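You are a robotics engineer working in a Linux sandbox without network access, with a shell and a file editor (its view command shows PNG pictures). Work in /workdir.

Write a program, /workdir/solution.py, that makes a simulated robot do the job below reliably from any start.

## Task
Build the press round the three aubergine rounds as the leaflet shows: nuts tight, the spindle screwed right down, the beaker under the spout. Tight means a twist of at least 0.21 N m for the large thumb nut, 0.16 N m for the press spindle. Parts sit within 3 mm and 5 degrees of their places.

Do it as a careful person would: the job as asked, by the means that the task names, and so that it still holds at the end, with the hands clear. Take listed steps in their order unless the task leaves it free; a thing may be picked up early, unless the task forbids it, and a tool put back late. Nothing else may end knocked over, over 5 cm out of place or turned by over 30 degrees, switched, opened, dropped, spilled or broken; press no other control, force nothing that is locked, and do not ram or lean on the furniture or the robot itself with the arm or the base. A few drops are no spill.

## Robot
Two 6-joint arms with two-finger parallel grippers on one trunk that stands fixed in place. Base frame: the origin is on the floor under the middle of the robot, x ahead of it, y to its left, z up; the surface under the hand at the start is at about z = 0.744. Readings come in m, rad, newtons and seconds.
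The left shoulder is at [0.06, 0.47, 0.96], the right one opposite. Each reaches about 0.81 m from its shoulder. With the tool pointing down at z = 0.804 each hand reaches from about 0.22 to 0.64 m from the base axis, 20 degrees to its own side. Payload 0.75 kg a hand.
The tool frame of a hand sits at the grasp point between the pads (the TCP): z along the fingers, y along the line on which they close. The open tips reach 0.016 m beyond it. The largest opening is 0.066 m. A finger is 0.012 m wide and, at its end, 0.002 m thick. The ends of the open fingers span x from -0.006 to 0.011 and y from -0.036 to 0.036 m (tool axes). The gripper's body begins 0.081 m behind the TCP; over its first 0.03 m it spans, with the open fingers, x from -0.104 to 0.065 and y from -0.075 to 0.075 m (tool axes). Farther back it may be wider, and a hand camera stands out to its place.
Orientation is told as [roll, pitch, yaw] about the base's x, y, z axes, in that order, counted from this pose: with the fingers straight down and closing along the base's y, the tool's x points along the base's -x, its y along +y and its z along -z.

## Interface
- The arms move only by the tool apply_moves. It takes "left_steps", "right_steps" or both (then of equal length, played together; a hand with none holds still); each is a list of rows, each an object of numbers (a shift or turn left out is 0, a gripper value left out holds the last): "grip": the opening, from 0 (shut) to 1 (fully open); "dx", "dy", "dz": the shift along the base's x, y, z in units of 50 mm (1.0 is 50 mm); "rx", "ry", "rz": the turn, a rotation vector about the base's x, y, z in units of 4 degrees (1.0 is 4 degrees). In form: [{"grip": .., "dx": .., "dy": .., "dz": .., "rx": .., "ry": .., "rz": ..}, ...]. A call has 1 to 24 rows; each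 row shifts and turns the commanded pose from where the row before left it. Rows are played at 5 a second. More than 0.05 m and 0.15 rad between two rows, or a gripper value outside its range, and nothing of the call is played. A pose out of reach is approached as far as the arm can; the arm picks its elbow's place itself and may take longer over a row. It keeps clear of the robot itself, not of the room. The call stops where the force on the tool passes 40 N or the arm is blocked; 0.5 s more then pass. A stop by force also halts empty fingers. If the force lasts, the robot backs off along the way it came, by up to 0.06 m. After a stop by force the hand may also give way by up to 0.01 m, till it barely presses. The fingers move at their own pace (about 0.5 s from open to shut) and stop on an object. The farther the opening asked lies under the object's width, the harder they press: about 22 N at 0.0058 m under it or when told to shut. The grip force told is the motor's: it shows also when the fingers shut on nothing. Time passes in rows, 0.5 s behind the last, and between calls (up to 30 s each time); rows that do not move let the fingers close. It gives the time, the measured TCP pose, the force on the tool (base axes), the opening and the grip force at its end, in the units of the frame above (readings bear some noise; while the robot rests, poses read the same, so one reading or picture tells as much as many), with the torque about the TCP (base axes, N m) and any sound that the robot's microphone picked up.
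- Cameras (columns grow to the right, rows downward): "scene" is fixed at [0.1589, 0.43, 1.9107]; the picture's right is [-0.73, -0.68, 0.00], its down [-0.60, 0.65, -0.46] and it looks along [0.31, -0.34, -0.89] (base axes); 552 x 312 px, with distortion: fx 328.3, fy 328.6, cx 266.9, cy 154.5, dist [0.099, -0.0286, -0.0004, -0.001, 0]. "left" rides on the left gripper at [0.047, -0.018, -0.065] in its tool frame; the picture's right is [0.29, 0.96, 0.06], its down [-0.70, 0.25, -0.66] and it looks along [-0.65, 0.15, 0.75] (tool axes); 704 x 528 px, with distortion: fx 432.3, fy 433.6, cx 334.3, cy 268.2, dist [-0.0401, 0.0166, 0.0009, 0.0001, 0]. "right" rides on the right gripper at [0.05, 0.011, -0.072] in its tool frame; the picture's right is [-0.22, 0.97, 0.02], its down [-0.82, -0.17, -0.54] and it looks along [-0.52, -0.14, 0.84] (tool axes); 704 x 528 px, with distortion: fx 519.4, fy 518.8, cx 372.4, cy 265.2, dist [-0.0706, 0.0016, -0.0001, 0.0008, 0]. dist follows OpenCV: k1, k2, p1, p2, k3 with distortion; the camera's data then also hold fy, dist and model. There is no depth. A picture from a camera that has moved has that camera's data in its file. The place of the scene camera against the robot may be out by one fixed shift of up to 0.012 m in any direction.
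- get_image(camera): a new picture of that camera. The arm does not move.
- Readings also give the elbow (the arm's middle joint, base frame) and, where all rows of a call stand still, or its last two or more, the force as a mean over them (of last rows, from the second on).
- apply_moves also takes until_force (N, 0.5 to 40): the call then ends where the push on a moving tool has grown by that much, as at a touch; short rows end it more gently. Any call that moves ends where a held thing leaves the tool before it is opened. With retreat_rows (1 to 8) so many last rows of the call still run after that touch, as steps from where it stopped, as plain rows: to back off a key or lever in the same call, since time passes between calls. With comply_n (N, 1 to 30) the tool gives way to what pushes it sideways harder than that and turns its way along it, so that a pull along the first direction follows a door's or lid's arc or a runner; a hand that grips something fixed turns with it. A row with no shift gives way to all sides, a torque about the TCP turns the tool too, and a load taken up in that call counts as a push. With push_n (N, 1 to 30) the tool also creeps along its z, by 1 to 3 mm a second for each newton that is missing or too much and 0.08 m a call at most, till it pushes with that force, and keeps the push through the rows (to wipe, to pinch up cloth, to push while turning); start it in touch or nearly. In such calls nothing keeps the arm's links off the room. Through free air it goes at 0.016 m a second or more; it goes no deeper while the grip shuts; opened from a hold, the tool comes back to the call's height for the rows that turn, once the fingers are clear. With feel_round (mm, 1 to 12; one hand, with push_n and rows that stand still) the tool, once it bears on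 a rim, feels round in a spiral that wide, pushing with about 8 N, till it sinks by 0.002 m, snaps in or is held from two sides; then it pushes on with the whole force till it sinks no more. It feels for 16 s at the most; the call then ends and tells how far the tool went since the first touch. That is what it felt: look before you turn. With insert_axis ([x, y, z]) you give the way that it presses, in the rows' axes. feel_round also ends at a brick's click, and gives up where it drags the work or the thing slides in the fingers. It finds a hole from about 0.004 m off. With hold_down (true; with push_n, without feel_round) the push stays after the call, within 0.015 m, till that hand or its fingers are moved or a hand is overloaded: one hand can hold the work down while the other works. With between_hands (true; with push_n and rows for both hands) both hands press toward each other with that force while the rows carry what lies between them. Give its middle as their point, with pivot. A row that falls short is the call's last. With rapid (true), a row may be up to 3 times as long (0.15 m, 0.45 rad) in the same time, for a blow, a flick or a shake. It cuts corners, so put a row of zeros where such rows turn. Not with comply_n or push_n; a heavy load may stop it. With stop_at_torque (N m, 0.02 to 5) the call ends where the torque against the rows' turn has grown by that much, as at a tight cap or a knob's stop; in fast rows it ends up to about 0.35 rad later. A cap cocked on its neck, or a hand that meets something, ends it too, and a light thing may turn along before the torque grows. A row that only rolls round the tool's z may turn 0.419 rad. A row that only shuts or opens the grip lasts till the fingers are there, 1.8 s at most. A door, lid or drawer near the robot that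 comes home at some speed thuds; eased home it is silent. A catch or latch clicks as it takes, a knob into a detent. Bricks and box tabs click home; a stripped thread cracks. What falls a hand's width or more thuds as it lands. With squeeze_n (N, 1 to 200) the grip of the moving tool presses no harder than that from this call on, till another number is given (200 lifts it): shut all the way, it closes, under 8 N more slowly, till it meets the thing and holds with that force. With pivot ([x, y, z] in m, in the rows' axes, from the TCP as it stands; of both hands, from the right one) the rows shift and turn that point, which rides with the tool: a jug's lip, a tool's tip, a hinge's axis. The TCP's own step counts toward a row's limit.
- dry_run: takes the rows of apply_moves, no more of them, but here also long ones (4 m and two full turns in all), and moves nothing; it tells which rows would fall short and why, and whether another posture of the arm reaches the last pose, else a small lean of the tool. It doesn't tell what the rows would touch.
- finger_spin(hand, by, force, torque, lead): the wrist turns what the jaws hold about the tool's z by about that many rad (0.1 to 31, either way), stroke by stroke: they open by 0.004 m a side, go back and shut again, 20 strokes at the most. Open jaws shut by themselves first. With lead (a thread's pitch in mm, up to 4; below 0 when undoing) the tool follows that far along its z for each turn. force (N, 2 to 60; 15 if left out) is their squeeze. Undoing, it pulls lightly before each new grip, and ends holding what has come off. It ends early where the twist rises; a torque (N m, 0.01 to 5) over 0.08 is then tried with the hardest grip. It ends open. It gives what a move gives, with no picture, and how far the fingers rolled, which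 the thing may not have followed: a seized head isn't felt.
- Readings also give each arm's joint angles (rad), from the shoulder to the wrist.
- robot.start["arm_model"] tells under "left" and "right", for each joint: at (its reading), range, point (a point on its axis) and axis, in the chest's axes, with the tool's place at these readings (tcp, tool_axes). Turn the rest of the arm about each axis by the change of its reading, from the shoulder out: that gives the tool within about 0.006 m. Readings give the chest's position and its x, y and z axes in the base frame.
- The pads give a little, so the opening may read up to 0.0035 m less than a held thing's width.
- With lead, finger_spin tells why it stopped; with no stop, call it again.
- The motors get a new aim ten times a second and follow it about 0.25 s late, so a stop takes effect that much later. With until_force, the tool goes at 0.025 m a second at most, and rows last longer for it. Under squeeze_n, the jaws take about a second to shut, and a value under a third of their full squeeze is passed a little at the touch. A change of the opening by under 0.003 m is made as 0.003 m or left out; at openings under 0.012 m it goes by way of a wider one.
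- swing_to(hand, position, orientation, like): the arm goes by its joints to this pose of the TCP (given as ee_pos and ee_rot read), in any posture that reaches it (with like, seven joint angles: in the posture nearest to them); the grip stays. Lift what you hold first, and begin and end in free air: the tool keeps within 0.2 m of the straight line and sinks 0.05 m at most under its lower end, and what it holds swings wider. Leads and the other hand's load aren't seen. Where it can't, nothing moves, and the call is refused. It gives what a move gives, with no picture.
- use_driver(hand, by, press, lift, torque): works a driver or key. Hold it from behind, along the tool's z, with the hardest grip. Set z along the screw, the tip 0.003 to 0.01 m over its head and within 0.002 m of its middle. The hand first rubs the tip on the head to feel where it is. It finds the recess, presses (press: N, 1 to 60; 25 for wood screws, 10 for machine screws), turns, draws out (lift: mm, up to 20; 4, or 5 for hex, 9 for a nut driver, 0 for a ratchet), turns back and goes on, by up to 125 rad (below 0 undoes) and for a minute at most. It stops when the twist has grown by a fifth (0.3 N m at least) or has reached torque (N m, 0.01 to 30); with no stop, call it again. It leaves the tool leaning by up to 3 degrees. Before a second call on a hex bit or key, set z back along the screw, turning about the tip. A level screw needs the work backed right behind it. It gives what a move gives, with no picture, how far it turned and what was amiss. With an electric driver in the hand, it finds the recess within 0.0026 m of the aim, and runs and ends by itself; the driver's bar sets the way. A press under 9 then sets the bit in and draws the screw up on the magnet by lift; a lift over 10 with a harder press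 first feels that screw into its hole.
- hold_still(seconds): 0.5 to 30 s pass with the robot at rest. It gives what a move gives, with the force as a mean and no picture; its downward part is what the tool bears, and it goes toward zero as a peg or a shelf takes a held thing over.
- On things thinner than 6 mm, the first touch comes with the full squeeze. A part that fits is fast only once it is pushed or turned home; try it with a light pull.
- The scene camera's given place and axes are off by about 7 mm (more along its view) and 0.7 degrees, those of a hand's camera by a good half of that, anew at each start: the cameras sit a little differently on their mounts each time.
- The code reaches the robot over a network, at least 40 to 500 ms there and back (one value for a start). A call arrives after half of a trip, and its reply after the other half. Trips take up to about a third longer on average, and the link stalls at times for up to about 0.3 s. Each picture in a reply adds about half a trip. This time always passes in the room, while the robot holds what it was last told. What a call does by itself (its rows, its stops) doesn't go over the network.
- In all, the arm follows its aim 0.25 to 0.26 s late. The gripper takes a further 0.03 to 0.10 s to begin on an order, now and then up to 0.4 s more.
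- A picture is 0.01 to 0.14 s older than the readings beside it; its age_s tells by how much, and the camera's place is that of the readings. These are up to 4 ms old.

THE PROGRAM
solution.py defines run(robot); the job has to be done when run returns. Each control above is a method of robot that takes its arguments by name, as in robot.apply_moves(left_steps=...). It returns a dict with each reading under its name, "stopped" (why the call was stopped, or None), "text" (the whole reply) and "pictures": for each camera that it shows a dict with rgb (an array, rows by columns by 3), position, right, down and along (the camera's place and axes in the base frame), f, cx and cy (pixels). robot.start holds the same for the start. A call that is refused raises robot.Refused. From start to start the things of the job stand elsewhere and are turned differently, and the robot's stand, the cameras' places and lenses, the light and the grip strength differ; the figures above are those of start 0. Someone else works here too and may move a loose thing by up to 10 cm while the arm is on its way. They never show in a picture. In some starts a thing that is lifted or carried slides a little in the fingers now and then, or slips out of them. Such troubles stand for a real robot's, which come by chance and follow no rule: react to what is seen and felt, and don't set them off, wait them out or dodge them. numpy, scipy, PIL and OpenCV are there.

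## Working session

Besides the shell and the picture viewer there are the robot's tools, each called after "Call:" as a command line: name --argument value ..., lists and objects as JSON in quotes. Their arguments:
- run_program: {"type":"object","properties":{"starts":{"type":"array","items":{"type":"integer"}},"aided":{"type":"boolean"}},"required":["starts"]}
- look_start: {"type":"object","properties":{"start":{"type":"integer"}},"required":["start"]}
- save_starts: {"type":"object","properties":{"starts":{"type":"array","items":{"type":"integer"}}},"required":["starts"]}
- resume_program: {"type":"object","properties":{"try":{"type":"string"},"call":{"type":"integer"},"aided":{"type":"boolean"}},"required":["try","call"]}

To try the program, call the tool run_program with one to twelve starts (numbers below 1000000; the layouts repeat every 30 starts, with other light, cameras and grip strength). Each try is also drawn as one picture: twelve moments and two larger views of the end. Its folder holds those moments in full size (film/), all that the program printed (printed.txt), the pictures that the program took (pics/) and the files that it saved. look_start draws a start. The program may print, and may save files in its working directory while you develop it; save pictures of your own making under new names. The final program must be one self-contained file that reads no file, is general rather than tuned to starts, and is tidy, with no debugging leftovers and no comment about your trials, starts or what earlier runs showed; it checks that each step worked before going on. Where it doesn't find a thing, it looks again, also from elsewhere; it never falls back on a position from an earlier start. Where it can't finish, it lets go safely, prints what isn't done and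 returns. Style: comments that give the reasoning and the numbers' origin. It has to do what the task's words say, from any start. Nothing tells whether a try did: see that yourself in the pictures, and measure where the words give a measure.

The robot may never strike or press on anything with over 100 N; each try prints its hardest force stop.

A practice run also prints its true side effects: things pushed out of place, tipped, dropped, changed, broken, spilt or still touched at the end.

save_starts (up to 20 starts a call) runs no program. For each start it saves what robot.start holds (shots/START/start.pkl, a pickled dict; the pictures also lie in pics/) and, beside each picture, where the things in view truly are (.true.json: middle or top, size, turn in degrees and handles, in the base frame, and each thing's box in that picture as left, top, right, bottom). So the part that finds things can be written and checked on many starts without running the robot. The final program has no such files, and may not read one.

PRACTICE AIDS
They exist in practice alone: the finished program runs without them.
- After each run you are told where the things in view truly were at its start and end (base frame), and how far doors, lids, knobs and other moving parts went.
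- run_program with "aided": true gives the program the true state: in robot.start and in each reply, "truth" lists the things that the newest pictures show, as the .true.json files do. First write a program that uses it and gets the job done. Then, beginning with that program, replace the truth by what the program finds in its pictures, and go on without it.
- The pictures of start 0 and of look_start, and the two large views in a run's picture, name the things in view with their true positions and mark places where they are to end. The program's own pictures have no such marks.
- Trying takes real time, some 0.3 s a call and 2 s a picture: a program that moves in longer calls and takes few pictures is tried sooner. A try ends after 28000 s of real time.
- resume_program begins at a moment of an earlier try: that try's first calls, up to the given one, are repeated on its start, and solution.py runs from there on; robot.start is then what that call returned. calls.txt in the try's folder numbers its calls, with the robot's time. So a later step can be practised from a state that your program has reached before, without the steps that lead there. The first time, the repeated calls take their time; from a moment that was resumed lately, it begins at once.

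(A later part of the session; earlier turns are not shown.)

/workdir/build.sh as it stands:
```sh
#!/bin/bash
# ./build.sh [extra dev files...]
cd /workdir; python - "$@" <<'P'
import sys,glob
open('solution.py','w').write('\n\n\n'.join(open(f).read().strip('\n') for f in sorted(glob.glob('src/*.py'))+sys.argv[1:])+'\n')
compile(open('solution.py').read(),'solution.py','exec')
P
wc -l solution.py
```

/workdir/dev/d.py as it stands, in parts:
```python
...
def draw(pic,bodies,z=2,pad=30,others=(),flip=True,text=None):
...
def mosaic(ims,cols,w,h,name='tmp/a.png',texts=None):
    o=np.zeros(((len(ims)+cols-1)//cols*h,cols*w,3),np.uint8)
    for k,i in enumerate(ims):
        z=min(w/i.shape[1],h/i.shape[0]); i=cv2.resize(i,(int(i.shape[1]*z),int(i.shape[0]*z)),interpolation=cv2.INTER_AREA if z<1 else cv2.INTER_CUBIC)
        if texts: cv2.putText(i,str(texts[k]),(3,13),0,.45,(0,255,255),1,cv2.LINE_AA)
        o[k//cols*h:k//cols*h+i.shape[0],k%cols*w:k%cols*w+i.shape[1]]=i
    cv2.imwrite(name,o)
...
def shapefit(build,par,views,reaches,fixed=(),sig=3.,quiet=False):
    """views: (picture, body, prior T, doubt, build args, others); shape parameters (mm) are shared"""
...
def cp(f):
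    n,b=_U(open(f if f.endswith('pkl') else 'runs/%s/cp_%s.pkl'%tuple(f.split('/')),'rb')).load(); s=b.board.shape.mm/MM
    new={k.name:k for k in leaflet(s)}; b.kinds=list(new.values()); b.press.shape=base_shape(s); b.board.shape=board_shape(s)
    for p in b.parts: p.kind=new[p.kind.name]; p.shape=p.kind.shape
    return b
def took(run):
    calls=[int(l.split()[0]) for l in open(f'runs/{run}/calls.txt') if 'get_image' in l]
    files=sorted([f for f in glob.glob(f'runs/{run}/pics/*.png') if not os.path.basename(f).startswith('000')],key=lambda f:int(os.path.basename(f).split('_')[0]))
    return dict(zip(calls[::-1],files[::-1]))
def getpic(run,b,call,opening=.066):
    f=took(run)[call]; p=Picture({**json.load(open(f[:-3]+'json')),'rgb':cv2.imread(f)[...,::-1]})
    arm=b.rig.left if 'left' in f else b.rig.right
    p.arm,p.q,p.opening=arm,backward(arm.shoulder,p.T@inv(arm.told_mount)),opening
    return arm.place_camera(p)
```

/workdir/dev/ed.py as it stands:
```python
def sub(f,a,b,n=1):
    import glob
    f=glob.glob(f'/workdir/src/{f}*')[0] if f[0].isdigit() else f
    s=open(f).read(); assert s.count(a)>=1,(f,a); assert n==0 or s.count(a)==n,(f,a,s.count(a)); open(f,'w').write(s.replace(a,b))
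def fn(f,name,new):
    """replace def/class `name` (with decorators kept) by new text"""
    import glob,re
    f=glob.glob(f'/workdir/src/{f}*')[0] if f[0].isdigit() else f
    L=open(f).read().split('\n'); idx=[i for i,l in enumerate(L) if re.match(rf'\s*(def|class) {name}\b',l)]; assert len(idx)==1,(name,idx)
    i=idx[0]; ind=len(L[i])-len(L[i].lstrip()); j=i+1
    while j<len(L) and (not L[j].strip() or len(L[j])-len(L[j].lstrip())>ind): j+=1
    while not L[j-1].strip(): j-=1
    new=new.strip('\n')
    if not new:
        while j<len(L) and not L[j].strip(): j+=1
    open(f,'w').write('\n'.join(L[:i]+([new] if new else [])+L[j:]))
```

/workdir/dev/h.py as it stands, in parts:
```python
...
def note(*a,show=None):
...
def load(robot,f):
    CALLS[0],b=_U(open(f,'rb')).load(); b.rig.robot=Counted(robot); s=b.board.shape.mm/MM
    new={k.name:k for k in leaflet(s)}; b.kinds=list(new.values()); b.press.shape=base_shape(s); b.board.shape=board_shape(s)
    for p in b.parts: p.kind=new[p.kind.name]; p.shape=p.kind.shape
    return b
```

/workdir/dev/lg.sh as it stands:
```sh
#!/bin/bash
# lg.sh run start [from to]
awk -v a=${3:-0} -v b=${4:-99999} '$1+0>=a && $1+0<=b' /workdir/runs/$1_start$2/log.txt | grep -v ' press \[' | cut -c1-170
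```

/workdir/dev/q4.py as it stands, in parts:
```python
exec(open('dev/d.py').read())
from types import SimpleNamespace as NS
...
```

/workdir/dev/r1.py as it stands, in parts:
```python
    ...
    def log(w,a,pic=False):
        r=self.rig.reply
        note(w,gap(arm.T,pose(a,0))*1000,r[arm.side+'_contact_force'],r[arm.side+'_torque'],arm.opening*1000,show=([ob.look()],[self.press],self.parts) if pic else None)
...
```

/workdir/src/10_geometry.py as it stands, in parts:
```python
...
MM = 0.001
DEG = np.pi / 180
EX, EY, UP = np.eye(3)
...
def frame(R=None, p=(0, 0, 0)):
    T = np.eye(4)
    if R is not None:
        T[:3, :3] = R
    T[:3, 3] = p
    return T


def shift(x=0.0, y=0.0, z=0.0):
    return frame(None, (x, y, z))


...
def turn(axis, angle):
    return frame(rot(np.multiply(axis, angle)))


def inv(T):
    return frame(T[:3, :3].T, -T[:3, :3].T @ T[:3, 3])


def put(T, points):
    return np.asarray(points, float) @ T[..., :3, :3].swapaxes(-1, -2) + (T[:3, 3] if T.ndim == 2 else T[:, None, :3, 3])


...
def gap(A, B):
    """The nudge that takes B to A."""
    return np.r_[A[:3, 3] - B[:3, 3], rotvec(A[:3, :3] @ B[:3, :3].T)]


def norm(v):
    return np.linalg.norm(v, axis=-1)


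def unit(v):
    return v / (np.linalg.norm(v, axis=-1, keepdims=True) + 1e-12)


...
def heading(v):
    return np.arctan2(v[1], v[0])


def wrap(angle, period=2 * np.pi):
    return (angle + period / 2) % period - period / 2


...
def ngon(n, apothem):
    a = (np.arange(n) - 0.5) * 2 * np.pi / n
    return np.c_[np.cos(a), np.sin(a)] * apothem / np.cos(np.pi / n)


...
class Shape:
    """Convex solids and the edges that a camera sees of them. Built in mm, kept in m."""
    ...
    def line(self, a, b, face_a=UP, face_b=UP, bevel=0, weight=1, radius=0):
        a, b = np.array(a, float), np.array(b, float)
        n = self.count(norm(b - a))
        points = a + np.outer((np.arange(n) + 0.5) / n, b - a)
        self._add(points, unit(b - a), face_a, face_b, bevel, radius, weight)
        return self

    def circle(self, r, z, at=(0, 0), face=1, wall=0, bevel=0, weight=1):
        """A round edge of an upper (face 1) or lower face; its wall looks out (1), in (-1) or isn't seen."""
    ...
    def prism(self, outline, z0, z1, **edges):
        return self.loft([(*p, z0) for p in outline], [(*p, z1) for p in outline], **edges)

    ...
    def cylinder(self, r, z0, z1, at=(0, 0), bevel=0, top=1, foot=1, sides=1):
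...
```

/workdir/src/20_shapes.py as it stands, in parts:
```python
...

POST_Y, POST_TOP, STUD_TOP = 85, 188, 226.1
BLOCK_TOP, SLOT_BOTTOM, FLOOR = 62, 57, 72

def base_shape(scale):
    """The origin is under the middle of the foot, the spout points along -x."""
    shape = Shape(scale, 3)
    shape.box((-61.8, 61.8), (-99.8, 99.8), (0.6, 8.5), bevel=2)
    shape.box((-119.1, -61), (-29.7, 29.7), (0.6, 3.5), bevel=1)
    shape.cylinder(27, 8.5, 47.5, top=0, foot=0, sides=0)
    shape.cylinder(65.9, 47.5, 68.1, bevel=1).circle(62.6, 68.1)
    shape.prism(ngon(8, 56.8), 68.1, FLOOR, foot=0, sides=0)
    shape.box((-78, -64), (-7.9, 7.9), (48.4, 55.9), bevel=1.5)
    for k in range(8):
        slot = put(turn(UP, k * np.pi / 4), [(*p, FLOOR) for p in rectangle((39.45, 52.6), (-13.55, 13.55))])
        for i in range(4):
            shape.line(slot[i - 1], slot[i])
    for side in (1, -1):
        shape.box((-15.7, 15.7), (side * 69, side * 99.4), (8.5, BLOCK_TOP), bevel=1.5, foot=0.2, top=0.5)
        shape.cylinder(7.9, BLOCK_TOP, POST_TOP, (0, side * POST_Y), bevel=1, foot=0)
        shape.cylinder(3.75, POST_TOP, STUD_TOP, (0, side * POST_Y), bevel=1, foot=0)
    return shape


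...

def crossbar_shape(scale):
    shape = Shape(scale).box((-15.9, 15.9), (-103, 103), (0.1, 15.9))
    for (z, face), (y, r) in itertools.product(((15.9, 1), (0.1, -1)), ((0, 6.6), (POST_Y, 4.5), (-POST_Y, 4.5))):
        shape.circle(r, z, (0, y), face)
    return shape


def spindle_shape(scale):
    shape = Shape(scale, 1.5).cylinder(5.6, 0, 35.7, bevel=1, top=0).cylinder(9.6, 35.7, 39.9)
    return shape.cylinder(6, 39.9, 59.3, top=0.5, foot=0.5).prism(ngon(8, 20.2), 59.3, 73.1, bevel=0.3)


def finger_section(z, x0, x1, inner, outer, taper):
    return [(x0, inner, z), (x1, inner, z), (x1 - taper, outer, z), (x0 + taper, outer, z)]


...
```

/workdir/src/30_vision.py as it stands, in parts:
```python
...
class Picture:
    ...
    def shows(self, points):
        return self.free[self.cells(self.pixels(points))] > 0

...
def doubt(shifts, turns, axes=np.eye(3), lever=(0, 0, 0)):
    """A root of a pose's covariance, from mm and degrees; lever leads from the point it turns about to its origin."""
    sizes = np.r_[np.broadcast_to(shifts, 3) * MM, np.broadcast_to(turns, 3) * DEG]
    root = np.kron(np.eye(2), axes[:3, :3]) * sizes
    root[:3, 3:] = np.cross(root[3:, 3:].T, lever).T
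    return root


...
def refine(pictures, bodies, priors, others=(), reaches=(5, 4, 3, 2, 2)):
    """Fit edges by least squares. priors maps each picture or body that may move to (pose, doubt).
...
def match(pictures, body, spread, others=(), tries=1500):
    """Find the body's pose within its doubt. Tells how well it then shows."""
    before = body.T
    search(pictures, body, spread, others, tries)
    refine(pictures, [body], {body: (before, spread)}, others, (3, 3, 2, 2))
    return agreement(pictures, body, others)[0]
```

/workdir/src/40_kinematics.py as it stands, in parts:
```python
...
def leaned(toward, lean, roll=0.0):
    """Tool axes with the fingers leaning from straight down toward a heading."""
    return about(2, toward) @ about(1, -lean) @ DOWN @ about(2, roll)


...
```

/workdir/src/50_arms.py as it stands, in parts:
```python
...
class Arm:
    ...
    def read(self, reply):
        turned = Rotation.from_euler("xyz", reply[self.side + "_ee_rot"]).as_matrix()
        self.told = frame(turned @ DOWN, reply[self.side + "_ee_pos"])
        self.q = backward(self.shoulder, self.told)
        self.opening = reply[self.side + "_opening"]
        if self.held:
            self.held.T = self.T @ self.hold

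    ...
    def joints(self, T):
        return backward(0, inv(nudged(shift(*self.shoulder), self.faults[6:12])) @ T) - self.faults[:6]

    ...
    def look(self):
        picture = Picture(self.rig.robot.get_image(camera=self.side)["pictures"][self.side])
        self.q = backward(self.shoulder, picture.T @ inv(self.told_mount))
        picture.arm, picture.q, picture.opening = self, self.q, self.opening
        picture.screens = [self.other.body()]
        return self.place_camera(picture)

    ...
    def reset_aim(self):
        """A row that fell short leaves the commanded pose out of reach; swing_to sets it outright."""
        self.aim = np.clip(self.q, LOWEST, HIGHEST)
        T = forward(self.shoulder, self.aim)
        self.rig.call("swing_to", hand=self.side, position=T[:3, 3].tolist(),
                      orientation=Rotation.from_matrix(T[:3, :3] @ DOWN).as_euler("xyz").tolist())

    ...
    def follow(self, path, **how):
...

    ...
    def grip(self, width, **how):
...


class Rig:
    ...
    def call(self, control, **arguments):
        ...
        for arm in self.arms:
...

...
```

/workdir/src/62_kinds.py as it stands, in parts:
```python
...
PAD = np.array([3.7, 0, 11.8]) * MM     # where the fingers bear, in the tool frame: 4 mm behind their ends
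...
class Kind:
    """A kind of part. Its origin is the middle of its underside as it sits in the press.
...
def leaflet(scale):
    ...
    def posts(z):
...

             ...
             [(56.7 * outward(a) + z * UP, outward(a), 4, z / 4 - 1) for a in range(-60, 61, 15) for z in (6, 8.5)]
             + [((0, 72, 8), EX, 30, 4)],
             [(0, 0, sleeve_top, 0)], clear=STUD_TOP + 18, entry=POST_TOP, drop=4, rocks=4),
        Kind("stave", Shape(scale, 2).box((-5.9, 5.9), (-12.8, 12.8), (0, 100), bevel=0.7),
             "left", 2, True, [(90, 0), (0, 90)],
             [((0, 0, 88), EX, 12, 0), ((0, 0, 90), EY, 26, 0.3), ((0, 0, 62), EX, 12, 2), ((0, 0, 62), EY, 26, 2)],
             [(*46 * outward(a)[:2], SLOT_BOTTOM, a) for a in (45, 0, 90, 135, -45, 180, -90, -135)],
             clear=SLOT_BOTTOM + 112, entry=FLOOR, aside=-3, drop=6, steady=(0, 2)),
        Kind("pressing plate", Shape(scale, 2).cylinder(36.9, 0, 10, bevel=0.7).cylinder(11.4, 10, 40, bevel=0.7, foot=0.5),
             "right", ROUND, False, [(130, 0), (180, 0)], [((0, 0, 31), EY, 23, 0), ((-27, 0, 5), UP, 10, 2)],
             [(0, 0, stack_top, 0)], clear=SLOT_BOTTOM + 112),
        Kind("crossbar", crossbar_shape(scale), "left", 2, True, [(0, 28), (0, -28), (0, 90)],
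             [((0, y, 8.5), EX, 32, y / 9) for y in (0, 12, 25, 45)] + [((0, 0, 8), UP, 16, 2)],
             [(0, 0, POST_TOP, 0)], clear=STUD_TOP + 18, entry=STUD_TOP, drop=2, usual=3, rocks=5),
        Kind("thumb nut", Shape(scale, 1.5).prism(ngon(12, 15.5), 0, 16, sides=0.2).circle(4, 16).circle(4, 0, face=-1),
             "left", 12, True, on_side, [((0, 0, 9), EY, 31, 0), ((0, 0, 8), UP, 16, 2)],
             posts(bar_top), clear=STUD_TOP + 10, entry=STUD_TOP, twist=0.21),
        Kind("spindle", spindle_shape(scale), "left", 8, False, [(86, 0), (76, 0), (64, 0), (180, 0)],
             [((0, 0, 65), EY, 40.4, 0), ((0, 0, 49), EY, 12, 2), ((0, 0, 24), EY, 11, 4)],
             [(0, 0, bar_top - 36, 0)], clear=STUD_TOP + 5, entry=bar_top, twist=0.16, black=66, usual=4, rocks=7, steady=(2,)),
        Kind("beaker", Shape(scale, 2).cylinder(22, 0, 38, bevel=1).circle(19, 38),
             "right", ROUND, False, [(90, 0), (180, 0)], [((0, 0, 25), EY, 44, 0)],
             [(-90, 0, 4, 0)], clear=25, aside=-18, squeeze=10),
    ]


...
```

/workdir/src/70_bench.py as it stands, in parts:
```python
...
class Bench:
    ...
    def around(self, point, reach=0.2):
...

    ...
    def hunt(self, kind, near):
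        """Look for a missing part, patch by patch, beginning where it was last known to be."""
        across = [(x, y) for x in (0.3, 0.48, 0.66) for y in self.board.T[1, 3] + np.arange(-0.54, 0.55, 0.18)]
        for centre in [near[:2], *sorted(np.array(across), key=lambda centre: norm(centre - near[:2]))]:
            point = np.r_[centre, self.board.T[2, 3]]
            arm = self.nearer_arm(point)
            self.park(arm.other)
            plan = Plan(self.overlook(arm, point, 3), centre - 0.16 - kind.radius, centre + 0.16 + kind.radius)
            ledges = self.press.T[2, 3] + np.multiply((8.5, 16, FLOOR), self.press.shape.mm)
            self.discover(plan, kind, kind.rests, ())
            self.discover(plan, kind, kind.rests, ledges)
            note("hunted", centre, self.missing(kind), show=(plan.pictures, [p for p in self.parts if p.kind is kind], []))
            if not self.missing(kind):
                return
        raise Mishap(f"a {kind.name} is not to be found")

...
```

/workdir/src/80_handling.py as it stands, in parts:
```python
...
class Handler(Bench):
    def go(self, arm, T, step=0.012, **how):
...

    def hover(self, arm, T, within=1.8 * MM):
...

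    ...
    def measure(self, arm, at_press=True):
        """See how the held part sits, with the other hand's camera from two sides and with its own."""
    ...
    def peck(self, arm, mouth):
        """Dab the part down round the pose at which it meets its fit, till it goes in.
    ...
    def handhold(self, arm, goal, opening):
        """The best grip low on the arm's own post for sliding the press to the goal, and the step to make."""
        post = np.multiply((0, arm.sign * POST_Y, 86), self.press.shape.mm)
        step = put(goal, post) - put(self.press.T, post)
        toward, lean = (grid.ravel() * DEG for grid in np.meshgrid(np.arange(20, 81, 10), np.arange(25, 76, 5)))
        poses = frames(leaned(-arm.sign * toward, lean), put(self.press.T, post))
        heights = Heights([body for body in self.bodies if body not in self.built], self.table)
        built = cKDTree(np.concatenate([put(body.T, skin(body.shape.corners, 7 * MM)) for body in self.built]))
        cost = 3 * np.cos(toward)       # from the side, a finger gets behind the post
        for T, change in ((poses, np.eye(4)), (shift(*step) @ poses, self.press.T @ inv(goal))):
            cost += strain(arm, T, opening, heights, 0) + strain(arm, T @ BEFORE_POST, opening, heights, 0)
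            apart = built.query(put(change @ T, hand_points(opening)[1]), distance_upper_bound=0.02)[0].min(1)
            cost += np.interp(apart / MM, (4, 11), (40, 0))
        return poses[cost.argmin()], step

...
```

View /workdir/tmp/a.png

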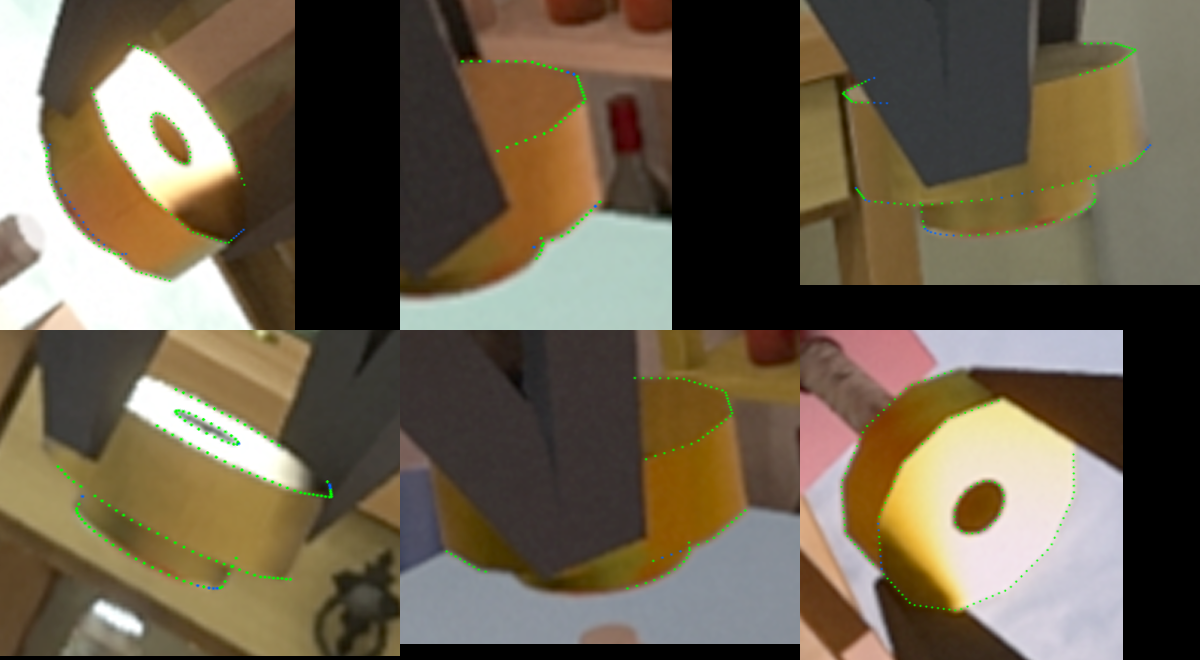

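```bash
cd /workdir && python - <<'P'
exec(open('dev/ed.py').read())
sub('62','''Kind("thumb nut", Shape(scale, 1.5).prism(ngon(12, 15.5), 0, 16, sides=0.2).circle(4, 16).circle(4, 0, face=-1),
             "left", 12, True, on_side, [((0, 0, 9), EY, 31, 0), ((0, 0, 8), UP, 16, 2)],
             posts(bar_top), clear=STUD_TOP + 10, entry=STUD_TOP, twist=0.21),''','''Kind("thumb nut", nut_shape(scale), "left", 12, False, [(180, 0), (90, 0)],
             [((0, 0, 10), EY, 30.5, 0), ((0, 0, 7.4), UP, 14.8, 2)],
             posts(bar_top), clear=STUD_TOP + 10, entry=STUD_TOP, twist=0.21, usual=2, steady=(0, 2)),''')
sub('20','def spindle_shape','''def nut_shape(scale):
    shape = Shape(scale, 1.5).prism(ngon(12, 15.5), 4.8, 14.8, sides=0).cylinder(9.3, 0, 4.8, top=0)
    for side in (1, -1):
        shape.line((0, 0, 4.8), (0, 0, 14.8), radius=15.8 * side)
    return shape.circle(4.1, 14.8).circle(4.1, 0, face=-1)


def spindle_shape''')
exec(open('dev/d.py').read())
for n in (0,22,3):
    run=f'020_start{n}'; b=cp(run+'/survey'); c=[int(l.split()[0]) for l in open(f'runs/{run}/log.txt') if 'CHECKPOINT survey' in l][0]
    P=[getpic(run,b,k) for k in sorted(took(run)) if k<=c and 'scene' not in took(run)[k]]
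    B=b.board.T; o=[]
    for part in [b.board]+b.parts:
        pp=[p for p in P if part is b.board or p.shows(put(part.T,part.kind.points)).mean()>.3]
        refine(pp,[part],{part:(part.T,doubt(3,.3))},b.bodies)
        o.append(f"{getattr(getattr(part,'kind',0),'name','board')[-5:]} {(inv(B)@part.T)[2,3]*1000:.1f}")
    print(*o)
P
```

```text
board -1.4 stave -1.8 stave -2.1 stave -2.0 stave -1.4 stave -2.4 stave -2.9 stave -1.9 stave -2.0 ssbar -1.7 b nut -1.3 b nut -1.3 indle 0.3 round -2.1 round -2.0 round -1.7 leeve -1.7 leeve -12.9 hoop -1.5 plate -0.4 eaker -2.7
board -2.6 stave -1.9 stave -1.6 stave -1.8 stave -1.2 stave -1.6 stave -1.2 stave -1.7 stave -1.8 ssbar -1.7 b nut -1.0 b nut -1.1 indle 2.9 round -1.3 round -1.6 round -1.9 leeve -13.4 leeve -1.8 hoop -1.4 plate -0.2 eaker -1.4
board -1.5 stave -1.2 stave -1.7 stave -1.5 stave -1.8 stave -1.0 stave -1.4 stave -1.9 stave -1.8 ssbar -1.6 b nut -0.8 b nut -1.1 indle 6.4 round -1.9 round -1.9 round -1.8 leeve -1.6 leeve -2.3 hoop -1.2 plate -0.2 eaker -0.9
```

```bash
cd /workdir && python - <<'P'
exec(open('dev/ed.py').read())
sub('20','85, 188, 226.1','85, 190, 228')
sub('20','62, 57, 72','64, 59, 73.9')
sub('20','(0.6, 8.5), bevel=2','(2.5, 10.4), bevel=2')
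sub('20','(0.6, 3.5), bevel=1','(2.5, 5.4), bevel=1')
sub('20','cylinder(27, 8.5, 47.5','cylinder(27, 10.4, 49.4')
sub('20','cylinder(65.9, 47.5, 68.1, bevel=1).circle(62.6, 68.1)','cylinder(65.9, 49.4, 70, bevel=1).circle(62.6, 70)')
sub('20','56.8), 68.1,','56.8), 70,')
sub('20','(48.4, 55.9)','(50.3, 57.8)')
sub('20','(8.5, BLOCK_TOP)','(10.4, BLOCK_TOP)')
sub('70','(8.5, 16, FLOOR)','(10.4, 16, FLOOR)')
sub('62','(-90, 0, 4, 0)','(-90, 0, 5.4, 0)')
sub('80','POST_Y, 86)','POST_Y, 88)')
# old checkpoints
for f in ('dev/d.py','dev/h.py'):
    sub(f,"    for p in b.parts: p.kind=new","""    if any(k in f for k in ('019_','020_')):
        for o in (b.press,b.board): o.T=shift(z=-1.9*s*MM)@o.T
        for p in b.parts:
            if p.place is not None: p.place=shift(z=1.9*s*MM)@p.place
            elif p not in (b.rig.left.held,b.rig.right.held): p.T=shift(z=-1.2*MM)@p.T
        if hasattr(b,'pl'): b.pl=shift(z=1.9*s*MM)@b.pl
    for p in b.parts: p.kind=new""")
exec(open('dev/d.py').read())
V={}
for n in (0,22,3):
    run=f'020_start{n}'; b=cp(run+'/survey'); c=[int(l.split()[0]) for l in open(f'runs/{run}/log.txt') if 'CHECKPOINT survey' in l][0]
    P=[getpic(run,b,k) for k in sorted(took(run)) if k<=c and 'scene' not in took(run)[k]]; s=b.press.shape.mm/MM
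    for part in b.parts:
        pp=[p for p in P if p.shows(put(part.T,part.kind.points)).mean()>.3]
        if part.kind.name[-3:] in('ate','ker'):
            T=part.T.copy(); T[2,3]=b.board.T[2,3]
            V.setdefault(part.kind.name,[]).append((pp,part,T,doubt((3,3,.3),.3),(s,),b.bodies))
def plate(p,s): return Shape(s,2).cylinder(p.R,p.z0,p.h,bevel=.7).cylinder(p.r,p.h,p.H,bevel=.7,foot=.5)
print(shapefit(plate,dict(R=36.9,z0=0,h=10,r=11.4,H=40),V['pressing plate'],(5,4,3,2,2)).mean())
def beaker(p,s): return Shape(s,2).cylinder(p.R,p.z0,p.h,bevel=1).circle(p.r,p.h)
print(shapefit(beaker,dict(R=22,z0=0,h=38,r=19),V['beaker'],(5,4,3,2,2)).mean())
mosaic([draw(p,[v[1]],4,15,v[5]) for k in V for v in V[k] for p in sorted(v[0],key=lambda p:unit(p.eye-v[1].T[:3,3])[2]+2*norm(p.eye-v[1].T[:3,3]))[:1]],3,400,330)
P
```

```text
R=36.80, z0=0.57(~0.3), h=11.84, r=11.40, H=40.65
0.7355490138210802
R=22.25, z0=2.45, h=37.33, r=18.82
0.7828737860060223
```

View /workdir/tmp/a.png

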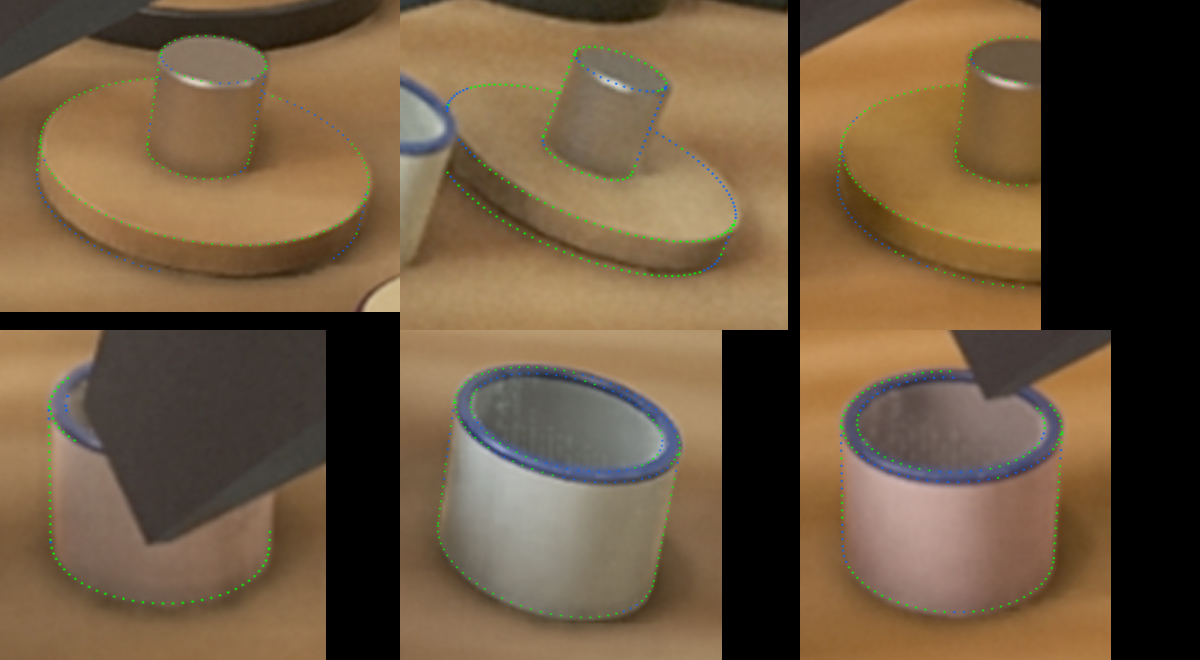

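```bash
cd /workdir && python - <<'P'
exec(open('dev/ed.py').read())
sub('62','Shape(scale, 2).cylinder(36.9, 0, 10, bevel=0.7).cylinder(11.4, 10, 40, bevel=0.7, foot=0.5),','plate_shape(scale),')
sub('62','((-27, 0, 5), UP, 10, 2)','((-27, 0, 6), UP, 11, 2)')
sub('62','Shape(scale, 2).cylinder(22, 0, 38, bevel=1).circle(19, 38),','beaker_shape(scale),')
sub('20','def crossbar_shape','''def plate_shape(scale):
    shape = Shape(scale, 2).cylinder(36.8, 0, 11.8, bevel=0.7, foot=0).circle(36.8, 1.5, face=-1, wall=1)
    return shape.cylinder(11.4, 11.8, 40.4, bevel=0.7, foot=0.5)


def crossbar_shape''')
sub('20','def finger_section','''def beaker_shape(scale):
    return Shape(scale, 2).cylinder(22.2, 0, 37.4, bevel=1, foot=0).circle(21.6, 2.4, face=-1, wall=1).circle(18.8, 37.4)


def finger_section''')
P
cat > dev/r2.py <<'P'
def own(self,arm,place):
    part=arm.held; axis=self.press.T@place; ob=arm.other
    part.T=shift(z=1.5*MM)@part.T; arm.hold=inv(arm.T)@part.T
    self.measure(arm)
    seat=axis@turn(UP,heading((inv(axis)@part.T)[:3,0]))@inv(arm.hold)
    def pose(a,z): return axis@turn(UP,a*DEG)@shift(z=z*MM)@inv(axis)@seat
    A=[45,-45]
    def log(w,a,pic=False):
        r=self.rig.reply; P=None; e=''
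        if pic:
            P=[ob.look()]; sc=match(P,part,doubt((.3,.3,2),(.3,.3,10)),self.around(part.middle),3000); X=inv(axis)@part.T; e=f'{sc:.2f} z={X[2,3]*1000:.2f} yaw={wrap(heading(X[:3,0])/DEG,30):.0f}'
        note(w,gap(arm.T,pose(a,0))*1000,r[arm.side+'_contact_force'],r[arm.side+'_torque'],arm.opening*1000,e,show=(P,[self.press,part],self.parts) if pic else None)
    def run(L,**k): return arm.follow([arm.joints(pose(a,z)) for a,z in L],**k)
    run([(a,25) for a in np.linspace(0,A[0],8)]); self.hover(arm,pose(A[0],25),1.0*MM)
    self.peck(arm,pose(A[0],20.7))
    run([(A[0],z) for z in (14,12,10,8,6,4,2,2)],touching=True); log('down',A[0],1)
    for k in range(22):
        z=gap(arm.T,seat)[2]/MM
        ok=run([(a,z-1.5) for a in [*np.linspace(A[0],A[1],14),A[1],A[1]]],touching=True); log('turned',A[1])
        w=arm.opening
        arm.grip(38*MM); arm.held=None
        run([(a,z) for a in np.linspace(A[1],A[0],14)]); log('back',A[0],1)
        z=(inv(axis)@part.T)[2,3]/MM; run([(A[0],z)]*2)
        arm.grip(0)
def spin(self,arm,place):
    part=arm.held; axis=self.press.T@place; ob=arm.other
    self.peck(arm,self.mouth); self.go(arm,shift(z=-10*MM)@arm.T,touching=True); arm.grip(40*MM); arm.held=None
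    R=leaned(-.5,0); self.hover(arm,frame(R,put(axis,[0,0,.0165])-R@PAD),1*MM)
    part.T=shift(z=.007)@axis
    for k in range(5):
        r=self.rig.call('finger_spin',hand=arm.side,by=6.28,lead=1.5,torque=0.3)
        print(r['text'] if k in(0,4) else [x for x in r if len(x)>25])
        P=[ob.look()]; sc=match(P,part,doubt((.3,.3,2),(.3,.3,10)),self.around(part.middle),3000); X=inv(axis)@part.T
        note(r['clock'],f'{sc:.2f} z={X[2,3]*1000:.2f}',put(inv(axis)@arm.T,PAD)*1000,show=(P,[self.press,part],self.parts))
def run(robot):
    n=0 if robot.start['left_ee_pos'][1]<.2 else 22
    b=load(robot,f'/workdir/runs/020_start{n}/cp_mouth.pkl')
    try: (own if n==0 else spin)(b,b.rig.left,b.pl)
    except Exception as e:
        note(traceback.format_exc()); print(repr(e))
P
./build.sh dev/h.py dev/r2.py
```

```text
2037 solution.py
```

Call:
resume_program --try "020_start0" --call 148 --aided true

```text
start 0: the program ran to its end; ended at 542 s after 144 calls; force stops 0; side effects: ap base was pushed out of place; ap nut is still touched; picture: runs/021_start0/film.png
truly, at the start (base frame, m): aubergine round middle [0.483, -0.12, 0.764], turned -15.0 degrees; aubergine round middle [0.494, -0.216, 0.764], turned -85.0 degrees; aubergine round middle [0.502, -0.3, 0.764], turned -85.0 degrees; post sleeve middle [0.552, -0.322, 0.779], turned 158.0 degrees; post sleeve middle [0.656, -0.395, 0.768], turned 140.0 degrees; press hoop middle [0.688, -0.216, 0.762], turned -90.0 degrees; press stave middle [0.455, 0.201, 0.803], turned 95.0 degrees; press stave middle [0.45, 0.257, 0.803], turned 95.0 degrees; press stave middle [0.42, 0.312, 0.803], turned 110.0 degrees; press stave middle [0.44, 0.37, 0.803], turned -85.0 degrees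; press stave middle [0.496, 0.212, 0.803], turned 90.0 degrees; press stave middle [0.54, 0.253, 0.803], turned 114.0 degrees; press stave middle [0.508, 0.319, 0.803], turned 92.0 degrees; press stave middle [0.525, 0.376, 0.803], turned 103.0 degrees; pressing plate middle [0.571, -0.185, 0.774], turned 66.0 degrees; press crossbar middle [0.614, 0.328, 0.763], turned -85.0 degrees
truly, at the end (base frame, m): aubergine round middle [0.481, -0.12, 0.764], turned -15.0 degrees; aubergine round middle [0.492, -0.216, 0.764], turned -85.0 degrees; aubergine round middle [0.5, -0.3, 0.764], turned -85.0 degrees; post sleeve middle [0.55, -0.322, 0.779], turned 158.0 degrees; post sleeve middle [0.656, -0.395, 0.768], turned 140.0 degrees; press hoop middle [0.686, -0.216, 0.762], turned -90.0 degrees; press stave middle [0.453, 0.201, 0.803], turned 95.0 degrees; press stave middle [0.448, 0.257, 0.803], turned 95.0 degrees; press stave middle [0.418, 0.312, 0.803], turned 110.0 degrees; press stave middle [0.438, 0.37, 0.803], turned -85.0 degrees; press stave middle [0.494, 0.211, 0.803], turned 90.0 degrees; press stave middle [0.538, 0.253, 0.803], turned 114.0 degrees; press stave middle [0.506, 0.319, 0.803], turned 92.0 degrees; press stave middle [0.523, 0.376, 0.803], turned 103.0 degrees; pressing plate middle [0.569, -0.185, 0.774], turned 66.0 degrees; press crossbar middle [0.47, 0.049, 0.942], turned 106.0 degrees
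```

Call:
resume_program --try "020_start22" --call 146 --aided true

```text
start 22: the program ran to its end; ended at 485 s after 17 calls; force stops 0; side effects: ap base was pushed out of place; the hand isn't clear of ap nut; picture: runs/022_start22/film.png
truly, at the start (base frame, m): aubergine round middle [0.424, -0.011, 0.766], turned 153.0 degrees; aubergine round middle [0.453, -0.091, 0.766], turned -83.0 degrees; aubergine round middle [0.463, -0.176, 0.766], turned -83.0 degrees; post sleeve middle [0.597, -0.274, 0.757], turned 9.0 degrees; post sleeve middle [0.664, -0.26, 0.769], turned 176.0 degrees; press hoop middle [0.696, -0.13, 0.764], turned 76.0 degrees; press stave middle [0.402, 0.328, 0.804], turned 97.0 degrees; press stave middle [0.396, 0.384, 0.804], turned 97.0 degrees; press stave middle [0.389, 0.441, 0.804], turned 97.0 degrees; press stave middle [0.382, 0.497, 0.804], turned -83.0 degrees; press stave middle [0.466, 0.335, 0.804], turned 97.0 degrees; press stave middle [0.46, 0.392, 0.804], turned 97.0 degrees; press stave middle [0.428, 0.449, 0.804], turned 93.0 degrees; press stave middle [0.427, 0.495, 0.804], turned 97.0 degrees; pressing plate middle [0.543, -0.06, 0.776], turned 167.0 degrees; press crossbar middle [0.532, 0.422, 0.765], turned -73.0 degrees
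truly, at the end (base frame, m): aubergine round middle [0.424, -0.011, 0.766], turned 153.0 degrees; aubergine round middle [0.452, -0.092, 0.766], turned -83.0 degrees; aubergine round middle [0.462, -0.176, 0.766], turned -83.0 degrees; post sleeve middle [0.597, -0.274, 0.757], turned 9.0 degrees; post sleeve middle [0.664, -0.26, 0.769], turned 176.0 degrees; press hoop middle [0.696, -0.131, 0.764], turned 76.0 degrees; press stave middle [0.402, 0.328, 0.804], turned 97.0 degrees; press stave middle [0.395, 0.384, 0.804], turned 97.0 degrees; press stave middle [0.389, 0.441, 0.804], turned 97.0 degrees; press stave middle [0.382, 0.497, 0.804], turned -83.0 degrees; press stave middle [0.466, 0.335, 0.804], turned 97.0 degrees; press stave middle [0.459, 0.392, 0.804], turned 97.0 degrees; press stave middle [0.427, 0.449, 0.804], turned 93.0 degrees; press stave middle [0.427, 0.494, 0.804], turned 97.0 degrees; pressing plate middle [0.542, -0.061, 0.776], turned 167.0 degrees; press crossbar middle [0.425, 0.171, 0.945], turned -73.0 degrees
clock: 371.1
left_ee_pos: [0.4008, 0.2521, 0.977]
left_ee_rot: [0.016, -0.066, -3.098]
left_contact_force: [-0.5, 0.6, -0.4]
left_mean force: [0.38, -0.16, 0.26]
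left_torque: [-0.09, -0.14, 0.05]
left_opening: 0.0445
left_grip_force: 0.0
left_joint angles: [0.545, 0.209, 0.0, 1.58, 0.049, 1.4, -2.564]
left_elbow: [0.163, 0.407, 1.241]
right_ee_pos: [0.4353, 0.0733, 1.0456]
right_ee_rot: [-0.876, -0.782, 2.703]
right_contact_force: [-12.6, -10.9, -1.3]
right_mean force: [-12.41, -10.83, -1.5]
right_torque: [-0.1, -0.11, 0.0]
right_opening: 0.066
right_grip_force: 0.0
right_joint angles: [0.752, 0.689, 0.0, 0.937, 1.03, 0.965, -1.95]
right_elbow: [0.2329, -0.308, 1.153]
chest position: [-0.0001, 0.0, 0.96]
chest axes: [[1.0, 0.0, 0.0], [0.0, 1.0, 0.0], [0.0, 0.0, 1.0]]
fingers rolled: 5.882
strokes: 8
[]
[]
[]
clock: 484.9
left_ee_pos: [0.3997, 0.2524, 0.9721]
left_ee_rot: [0.01, -0.07, -3.032]
left_contact_force: [1.2, -1.1, -1.5]
left_mean force: [0.64, -0.67, -2.13]
left_torque: [-0.17, -0.36, 0.05]
left_opening: 0.0426
left_grip_force: 0.1
left_joint angles: [0.545, 0.211, 0.0, 1.593, 0.051, 1.386, -2.496]
left_elbow: [0.163, 0.407, 1.241]
right_ee_pos: [0.4353, 0.0732, 1.0457]
right_ee_rot: [-0.876, -0.782, 2.703]
right_contact_force: [-12.2, -8.9, -1.1]
right_mean force: [-11.49, -9.81, -1.32]
right_torque: [-0.1, -0.06, -0.02]
right_opening: 0.066
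right_grip_force: 0.0
right_joint angles: [0.752, 0.691, 0.0, 0.937, 1.03, 0.965, -1.95]
right_elbow: [0.2329, -0.308, 1.153]
chest position: [-0.0001, 0.0, 0.96]
chest axes: [[1.0, 0.0, 0.0], [0.0, 1.0, 0.0], [0.0, 0.0, 1.0]]
fingers rolled: 6.283
strokes: 3
```

```bash
cd /workdir && dev/lg.sh 021 0 | sed -E 's/ +/ /g' ; dev/lg.sh 022 22
```

```text
153 338s followed thumb nut [0.47 0.43 0.4 ] [ 0. -0.07 -0.23 0.24 0.8 -0.44] v0153.jpg
158 349s peck [0. 0.] [-0.24 -0.02 -3.4 ] [ 0.8 -2.4 4.5] 
160 359s down [-0.08 -0.65 8.1 0. -9.75 -0.45] [ 1.1 -5.8 14. ] [0.24 0.31 0.29] 27.100 0.52 z=7.89 yaw=10 v0160.jpg
161 374s turned [-0.18 -0.15 7.9 -5.95 -6.69 4.33] [-10.9 3.8 -3.3] [ 0. -0.31 0.21] 27.100 
164 378s back [-0.32 0.2 9.11 -3.38 -1.63 -0.63] [-7. 10.4 -2.8] [-0.35 -0.03 -0.13] 38.200 0.57 z=6.30 yaw=9 v0164.jpg
167 395s turned [-0.17 -0.55 7.21 -6.94 -4.09 2.83] [-10.7 4.2 -0.8] [-0.12 -0.41 0.23] 27.100 
170 400s back [-0.6 -0.08 7.21 0.91 -2.74 -3.01] [-8.3 11.4 -2.6] [-0.31 -0.03 -0.15] 38.200 0.57 z=6.12 yaw=7 v0170.jpg
173 418s turned [-0.16 -0.15 4.73 -4.02 -1.6 -5.66] [-13.2 5.7 -0.2] [-0.32 -0.5 0.21] 27.100 
176 423s back [ 0.28 1.02 6.52 2.64 0.24 -2.03] [-8. 11.3 -2.6] [-0.3 -0.08 -0.13] 38.200 0.59 z=5.84 yaw=7 v0176.jpg
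179 440s turned [ 0.14 -0.25 3.91 0.07 -1.63 -1.66] [-3.1 1.3 3. ] [ 0.07 -0.01 0.05] 27.100 
182 445s back [-0.59 0.54 3.63 -3.27 0.26 1.6 ] [-7.7 11.9 -4.2] [-0.33 -0.06 -0.14] 38.200 0.62 z=5.56 yaw=7 v0182.jpg
185 462s turned [-0.16 0.25 5.2 -3.92 -5.85 5.91] [-12.9 6.4 -0.1] [ 0.09 -0.26 0.21] 27.100 
188 468s back [ 0.4 -0.48 5.63 -0.74 2.3 -1.06] [-7.9 11.2 -3.6] [-0.31 -0.07 -0.15] 38.200 0.57 z=5.31 yaw=8 v0188.jpg
191 484s turned [-0.07 -0.75 7.31 -3.89 -2.4 1.77] [-11.1 5.6 -0.3] [ 0.04 -0.47 0.19] 27.100 
194 489s back [-0.11 -0.29 8.51 0.87 -0.7 -5.12] [-8.1 11.3 -3.4] [-0.29 -0.08 -0.11] 38.200 0.54 z=4.99 yaw=8 v0194.jpg
197 506s turned [-0.16 0.64 3.73 -4.02 -1.6 -3.6 ] [-12.6 7.5 0.9] [ 0.04 -0.48 0.12] 27.100 
200 511s back [ 0.31 -0.57 4.13 -0.73 2.27 -2. ] [-8. 11.8 -2.9] [-0.31 -0.04 -0.11] 38.200 0.62 z=4.81 yaw=8 v0200.jpg
203 528s turned [-0.07 0.74 3.92 -1.98 -2.48 -1.11] [-12.3 6.8 0.5] [-0.01 -0.57 0.18] 27.100 
206 534s back [ 0.1 0.63 4.23 0.11 0.23 -1.44] [-7.9 11.5 -2.6] [-0.31 -0.07 -0.11] 38.200 0.59 z=4.66 yaw=8 v0206.jpg
209 550s turned [ 0.03 0.25 3.4 3.07 -4.28 -0.14] [-12.6 7.9 -0.3] [ 0.04 -0.47 0.16] 27.100 
212 556s back [ 0.51 -0.56 4.02 2.75 0.21 2.05] [-7.4 11. -3.4] [-0.3 -0.06 -0.11] 38.200 0.63 z=4.48 yaw=8 v0212.jpg
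215 574s turned [-0.16 -0.05 4.02 -1.01 -2.52 -5.15] [-12.2 5.5 -0.3] [-0.07 -0.54 0.15] 27.100 
218 581s back [-1.59 -0.07 5.71 -1.62 -3.75 -2.42] [-8.8 11.8 -3.3] [-0.36 -0.08 -0.13] 38.200 0.61 z=4.26 yaw=8 v0218.jpg
221 599s turned [-0.15 0.35 2.81 -3.92 -2.41 3.97] [-12.9 8. 0.4] [ 0.09 -0.37 0.18] 27.100 
224 607s back [ 0.02 0.45 2.63 -1.57 -1.8 0.67] [-7.4 11.3 -1.8] [-0.31 -0.08 -0.1 ] 38.200 0.66 z=3.91 yaw=8 v0224.jpg
227 625s turned [ 0.55 -0.04 2.71 -0.92 -2.46 1.91] [-15.8 8.4 0.1] [ 0.01 -0.33 0.2 ] 27.100 
230 630s back [ 1.01 -0.27 2.44 -1.57 5.27 -2.48] [-8.9 11.5 -2.7] [-0.29 -0.02 -0.13] 38.200 0.60 z=3.56 yaw=8 v0230.jpg
233 647s turned [ 0.24 0.75 3.62 -3.99 -2.45 -0.09] [-13. 6.8 -0.3] [ 0.06 -0.47 0.17] 27.100 
236 652s back [ 0.51 0.45 4.82 -1.66 -4.77 -0.39] [-8.1 11.8 -2.3] [-0.35 -0.08 -0.14] 38.200 0.54 z=2.85 yaw=8 v0236.jpg
239 668s turned [ 0.36 0.45 0.73 -4.04 -1.6 -3.5 ] [-13.7 7.9 0.1] [-0.24 -0.48 0.22] 27.100 
242 674s back [ 0.01 0.55 2.53 0.14 0.19 -1.36] [-7.9 11.5 -3.3] [-0.31 -0.1 -0.11] 38.200 0.59 z=2.58 yaw=9 v0242.jpg
245 690s turned [ 0.35 0.25 1.64 -0.95 1.81 -4.6 ] [-13.8 9.4 -0.2] [-0.08 -0.55 0.19] 27.100 
248 695s back [-0.06 -0.73 0.73 0.16 -1.85 -1.26] [-8.6 10.9 -2.8] [-0.3 -0.08 -0.08] 38.200 0.58 z=2.46 yaw=9 v0248.jpg
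251 711s turned [ 0.03 0.65 4.31 0.07 -3.35 1.37] [-11.6 8.9 0.6] [ 0.09 -0.47 0.22] 27.100 
254 717s back [-0.8 -0.37 5.12 2.73 -0.79 0.05] [-7.3 11.1 -2.3] [-0.32 -0.06 -0.09] 38.200 0.56 z=2.33 yaw=9 v0254.jpg
257 734s turned [ 0.05 1.04 0.53 -0.99 -0.78 -2.01] [-14. 6.9 0. ] [ 0.04 -0.48 0.19] 27.100 
260 739s back [ 0.02 1.05 1.53 -2.4 0.2 2.19] [-7.2 11.7 -1.9] [-0.32 -0.03 -0.14] 38.200 0.57 z=1.96 yaw=9 v0260.jpg
263 755s turned [ 0.36 0.15 1.12 -3.97 -2.43 1. ] [-13.8 7.5 0.5] [ 0.09 -0.4 0.17] 27.100 
266 760s back [ 0.02 -0.46 2.03 0.18 2.21 -1.39] [-7.9 11.3 -2.7] [-0.31 -0.05 -0.11] 38.200 0.57 z=1.68 yaw=9 v0266.jpg
269 777s turned [ 0.25 0.05 1.34 -1.04 0.05 -8.59] [-10.5 6.6 0.2] [-0.03 -0.37 0.09] 27.100 
272 785s back [-0.38 -0.05 1.83 1.84 0.15 -5.33] [-8.3 11.9 -2.9] [-0.31 -0.1 -0.13] 38.200 0.54 z=1.29 yaw=8 v0272.jpg
275 803s turned [ 0.36 0.84 0.93 -4.01 -2.45 0.01] [-12.3 7.1 -0.4] [ 0.13 -0.41 0.2 ] 27.100 
278 809s back [ 0.03 -0.23 1.52 0.21 -2.84 3.73] [-7.2 11.5 -2.9] [-0.28 -0.15 -0.15] 38.200 0.57 z=1.13 yaw=8 v0278.jpg
281 827s turned [ 0.35 1.25 -0.98 5.08 0.87 -2.02] [-14.5 9.6 -0.1] [-0.11 -0.44 0.16] 27.100 
284 832s back [ 0.15 -0.13 -1.46 -3.25 0.16 -1.2 ] [-7.7 11.2 -2.4] [-0.35 -0.11 -0.14] 38.200 0.58 z=0.96 yaw=9 v0284.jpg
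287 850s turned [ 0.26 0.75 0.72 -2.05 -4.23 -1.99] [-12.7 7. 0.2] [ 0. -0.58 0.18] 27.100 
290 855s back [-0.47 0.06 1.33 0.21 -0.84 1.71] [-7.8 11.6 -2. ] [-0.36 -0.07 -0.16] 38.200 0.56 z=0.57 yaw=9 v0290.jpg
147 345s peck [0. 0.] [-0.11 -0.12 -4.67] [ 0.3 -1.7  6.3] 
155 480s 371.100 0.33 z=5.88 [ 4.94 -1.16 10.8 ] v0155.jpg
157 539s 399.500 0.37 z=4.06 [ 4.58 -0.97  9.91] v0157.jpg
159 596s 427.900 0.25 z=3.34 [ 5.16 -0.77  9.11] v0159.jpg
161 656s 456.300 0.31 z=2.96 [ 5.72 -0.68  8.23] v0161.jpg
163 713s 484.900 0.29 z=2.00 [ 3.99 -0.27  5.85] v0163.jpg
```

```bash
cd /workdir && tail -3 runs/021_start0/calls.txt; cat > dev/r3.py <<'P'
def own(self,arm,place):
    part=arm.held; axis=self.press.T@place; ob=arm.other
    arm.held=None
    for a in self.rig.arms: a.read(self.rig.robot.start)
    arm.grip(38*MM); seat=axis@turn(UP,-45*DEG)@shift(z=-1*MM)@inv(axis)@arm.T; arm.reset_aim(); part.T=axis@turn(UP,9*DEG)
    def pose(a,z): return axis@turn(UP,a*DEG)@shift(z=z*MM)@inv(axis)@seat
    A=[45,-45]
    def log(w,a,pic=False):
        r=self.rig.reply; P=None; e=''
        if pic:
            P=[ob.look()]; sc=match(P,part,doubt((.3,.3,2),(.3,.3,10)),self.around(part.middle),3000); X=inv(axis)@part.T; e=f'{sc:.2f} z={X[2,3]*1000:.2f} yaw={wrap(heading(X[:3,0])/DEG,30):.0f}'
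        note(w,a,gap(arm.T,pose(a,0))*1000,r[arm.side+'_contact_force'],r[arm.side+'_torque'],arm.opening*1000,r[arm.side+'_grip_force'],e)
    def run(L,**k): return arm.follow([arm.joints(pose(a,z)) for a,z in L],**k)
    for k in range(4):
        arm.grip(38*MM)
        if k==0:
            for a in range(45,-45,-15): run([(x,0) for x in (a-5,a-10,a-15,a-15)]); log('free',a-15)
        run([(a,0) for a in np.linspace(A[1],A[0],14)]); log('back',A[0],1)
        arm.grip(0)
        for a in range(45,-45,-15): run([(x,-.5) for x in (a-5,a-10,a-15,a-15)],touching=True); log('turned',a-15,k>0)
def run(robot):
    b=load(robot,f'/workdir/runs/020_start0/cp_mouth.pkl'); CALLS[0]=292
    try: own(b,b.rig.left,b.pl)
    except Exception as e:
        note(traceback.format_exc()); print(repr(e))
P
./build.sh dev/h.py dev/r3.py
```

```text
290 539.7 s get_image
291 540.7 s apply_moves
292 541.7 s apply_moves
2022 solution.py
```

Call:
resume_program --try "021_start0" --call 292

```text
start 0: the program ran to its end; ended at 609 s after 66 calls; force stops 0; side effects: ap base was pushed out of place; ap nut is still touched; picture: runs/023_start0/film.png
truly, at the start (base frame, m): aubergine round middle [0.483, -0.12, 0.764], turned -15.0 degrees; aubergine round middle [0.494, -0.216, 0.764], turned -85.0 degrees; aubergine round middle [0.502, -0.3, 0.764], turned -85.0 degrees; post sleeve middle [0.552, -0.322, 0.779], turned 158.0 degrees; post sleeve middle [0.656, -0.395, 0.768], turned 140.0 degrees; press hoop middle [0.688, -0.216, 0.762], turned -90.0 degrees; press stave middle [0.455, 0.201, 0.803], turned 95.0 degrees; press stave middle [0.45, 0.257, 0.803], turned 95.0 degrees; press stave middle [0.42, 0.312, 0.803], turned 110.0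 degrees; press stave middle [0.44, 0.37, 0.803], turned -85.0 degrees; press stave middle [0.496, 0.212, 0.803], turned 90.0 degrees; press stave middle [0.54, 0.253, 0.803], turned 114.0 degrees; press stave middle [0.508, 0.319, 0.803], turned 92.0 degrees; press stave middle [0.525, 0.376, 0.803], turned 103.0 degrees; pressing plate middle [0.571, -0.185, 0.774], turned 66.0 degrees; press crossbar middle [0.614, 0.328, 0.763], turned -85.0 degrees
truly, at the end (base frame, m): aubergine round middle [0.481, -0.12, 0.764], turned -15.0 degrees; aubergine round middle [0.493, -0.216, 0.764], turned -85.0 degrees; aubergine round middle [0.5, -0.3, 0.764], turned -85.0 degrees; post sleeve middle [0.55, -0.322, 0.779], turned 158.0 degrees; post sleeve middle [0.656, -0.395, 0.768], turned 140.0 degrees; press hoop middle [0.686, -0.216, 0.762], turned -90.0 degrees; press stave middle [0.448, 0.257, 0.803], turned 95.0 degrees; press stave middle [0.418, 0.312, 0.803], turned 110.0 degrees; press stave middle [0.438, 0.369, 0.803], turned -85.0 degrees; press stave middle [0.494, 0.211, 0.803], turned 90.0 degrees; press stave middle [0.538, 0.253, 0.803], turned 114.0 degrees; press stave middle [0.506, 0.319, 0.803], turned 92.0 degrees; press stave middle [0.523, 0.376, 0.803], turned 103.0 degrees; pressing plate middle [0.569, -0.185, 0.774], turned 66.0 degrees; press crossbar middle [0.47, 0.049, 0.942], turned 106.0 degrees; drip beaker middle [0.597, -0.116, 0.773], turned -124.0 degrees
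```

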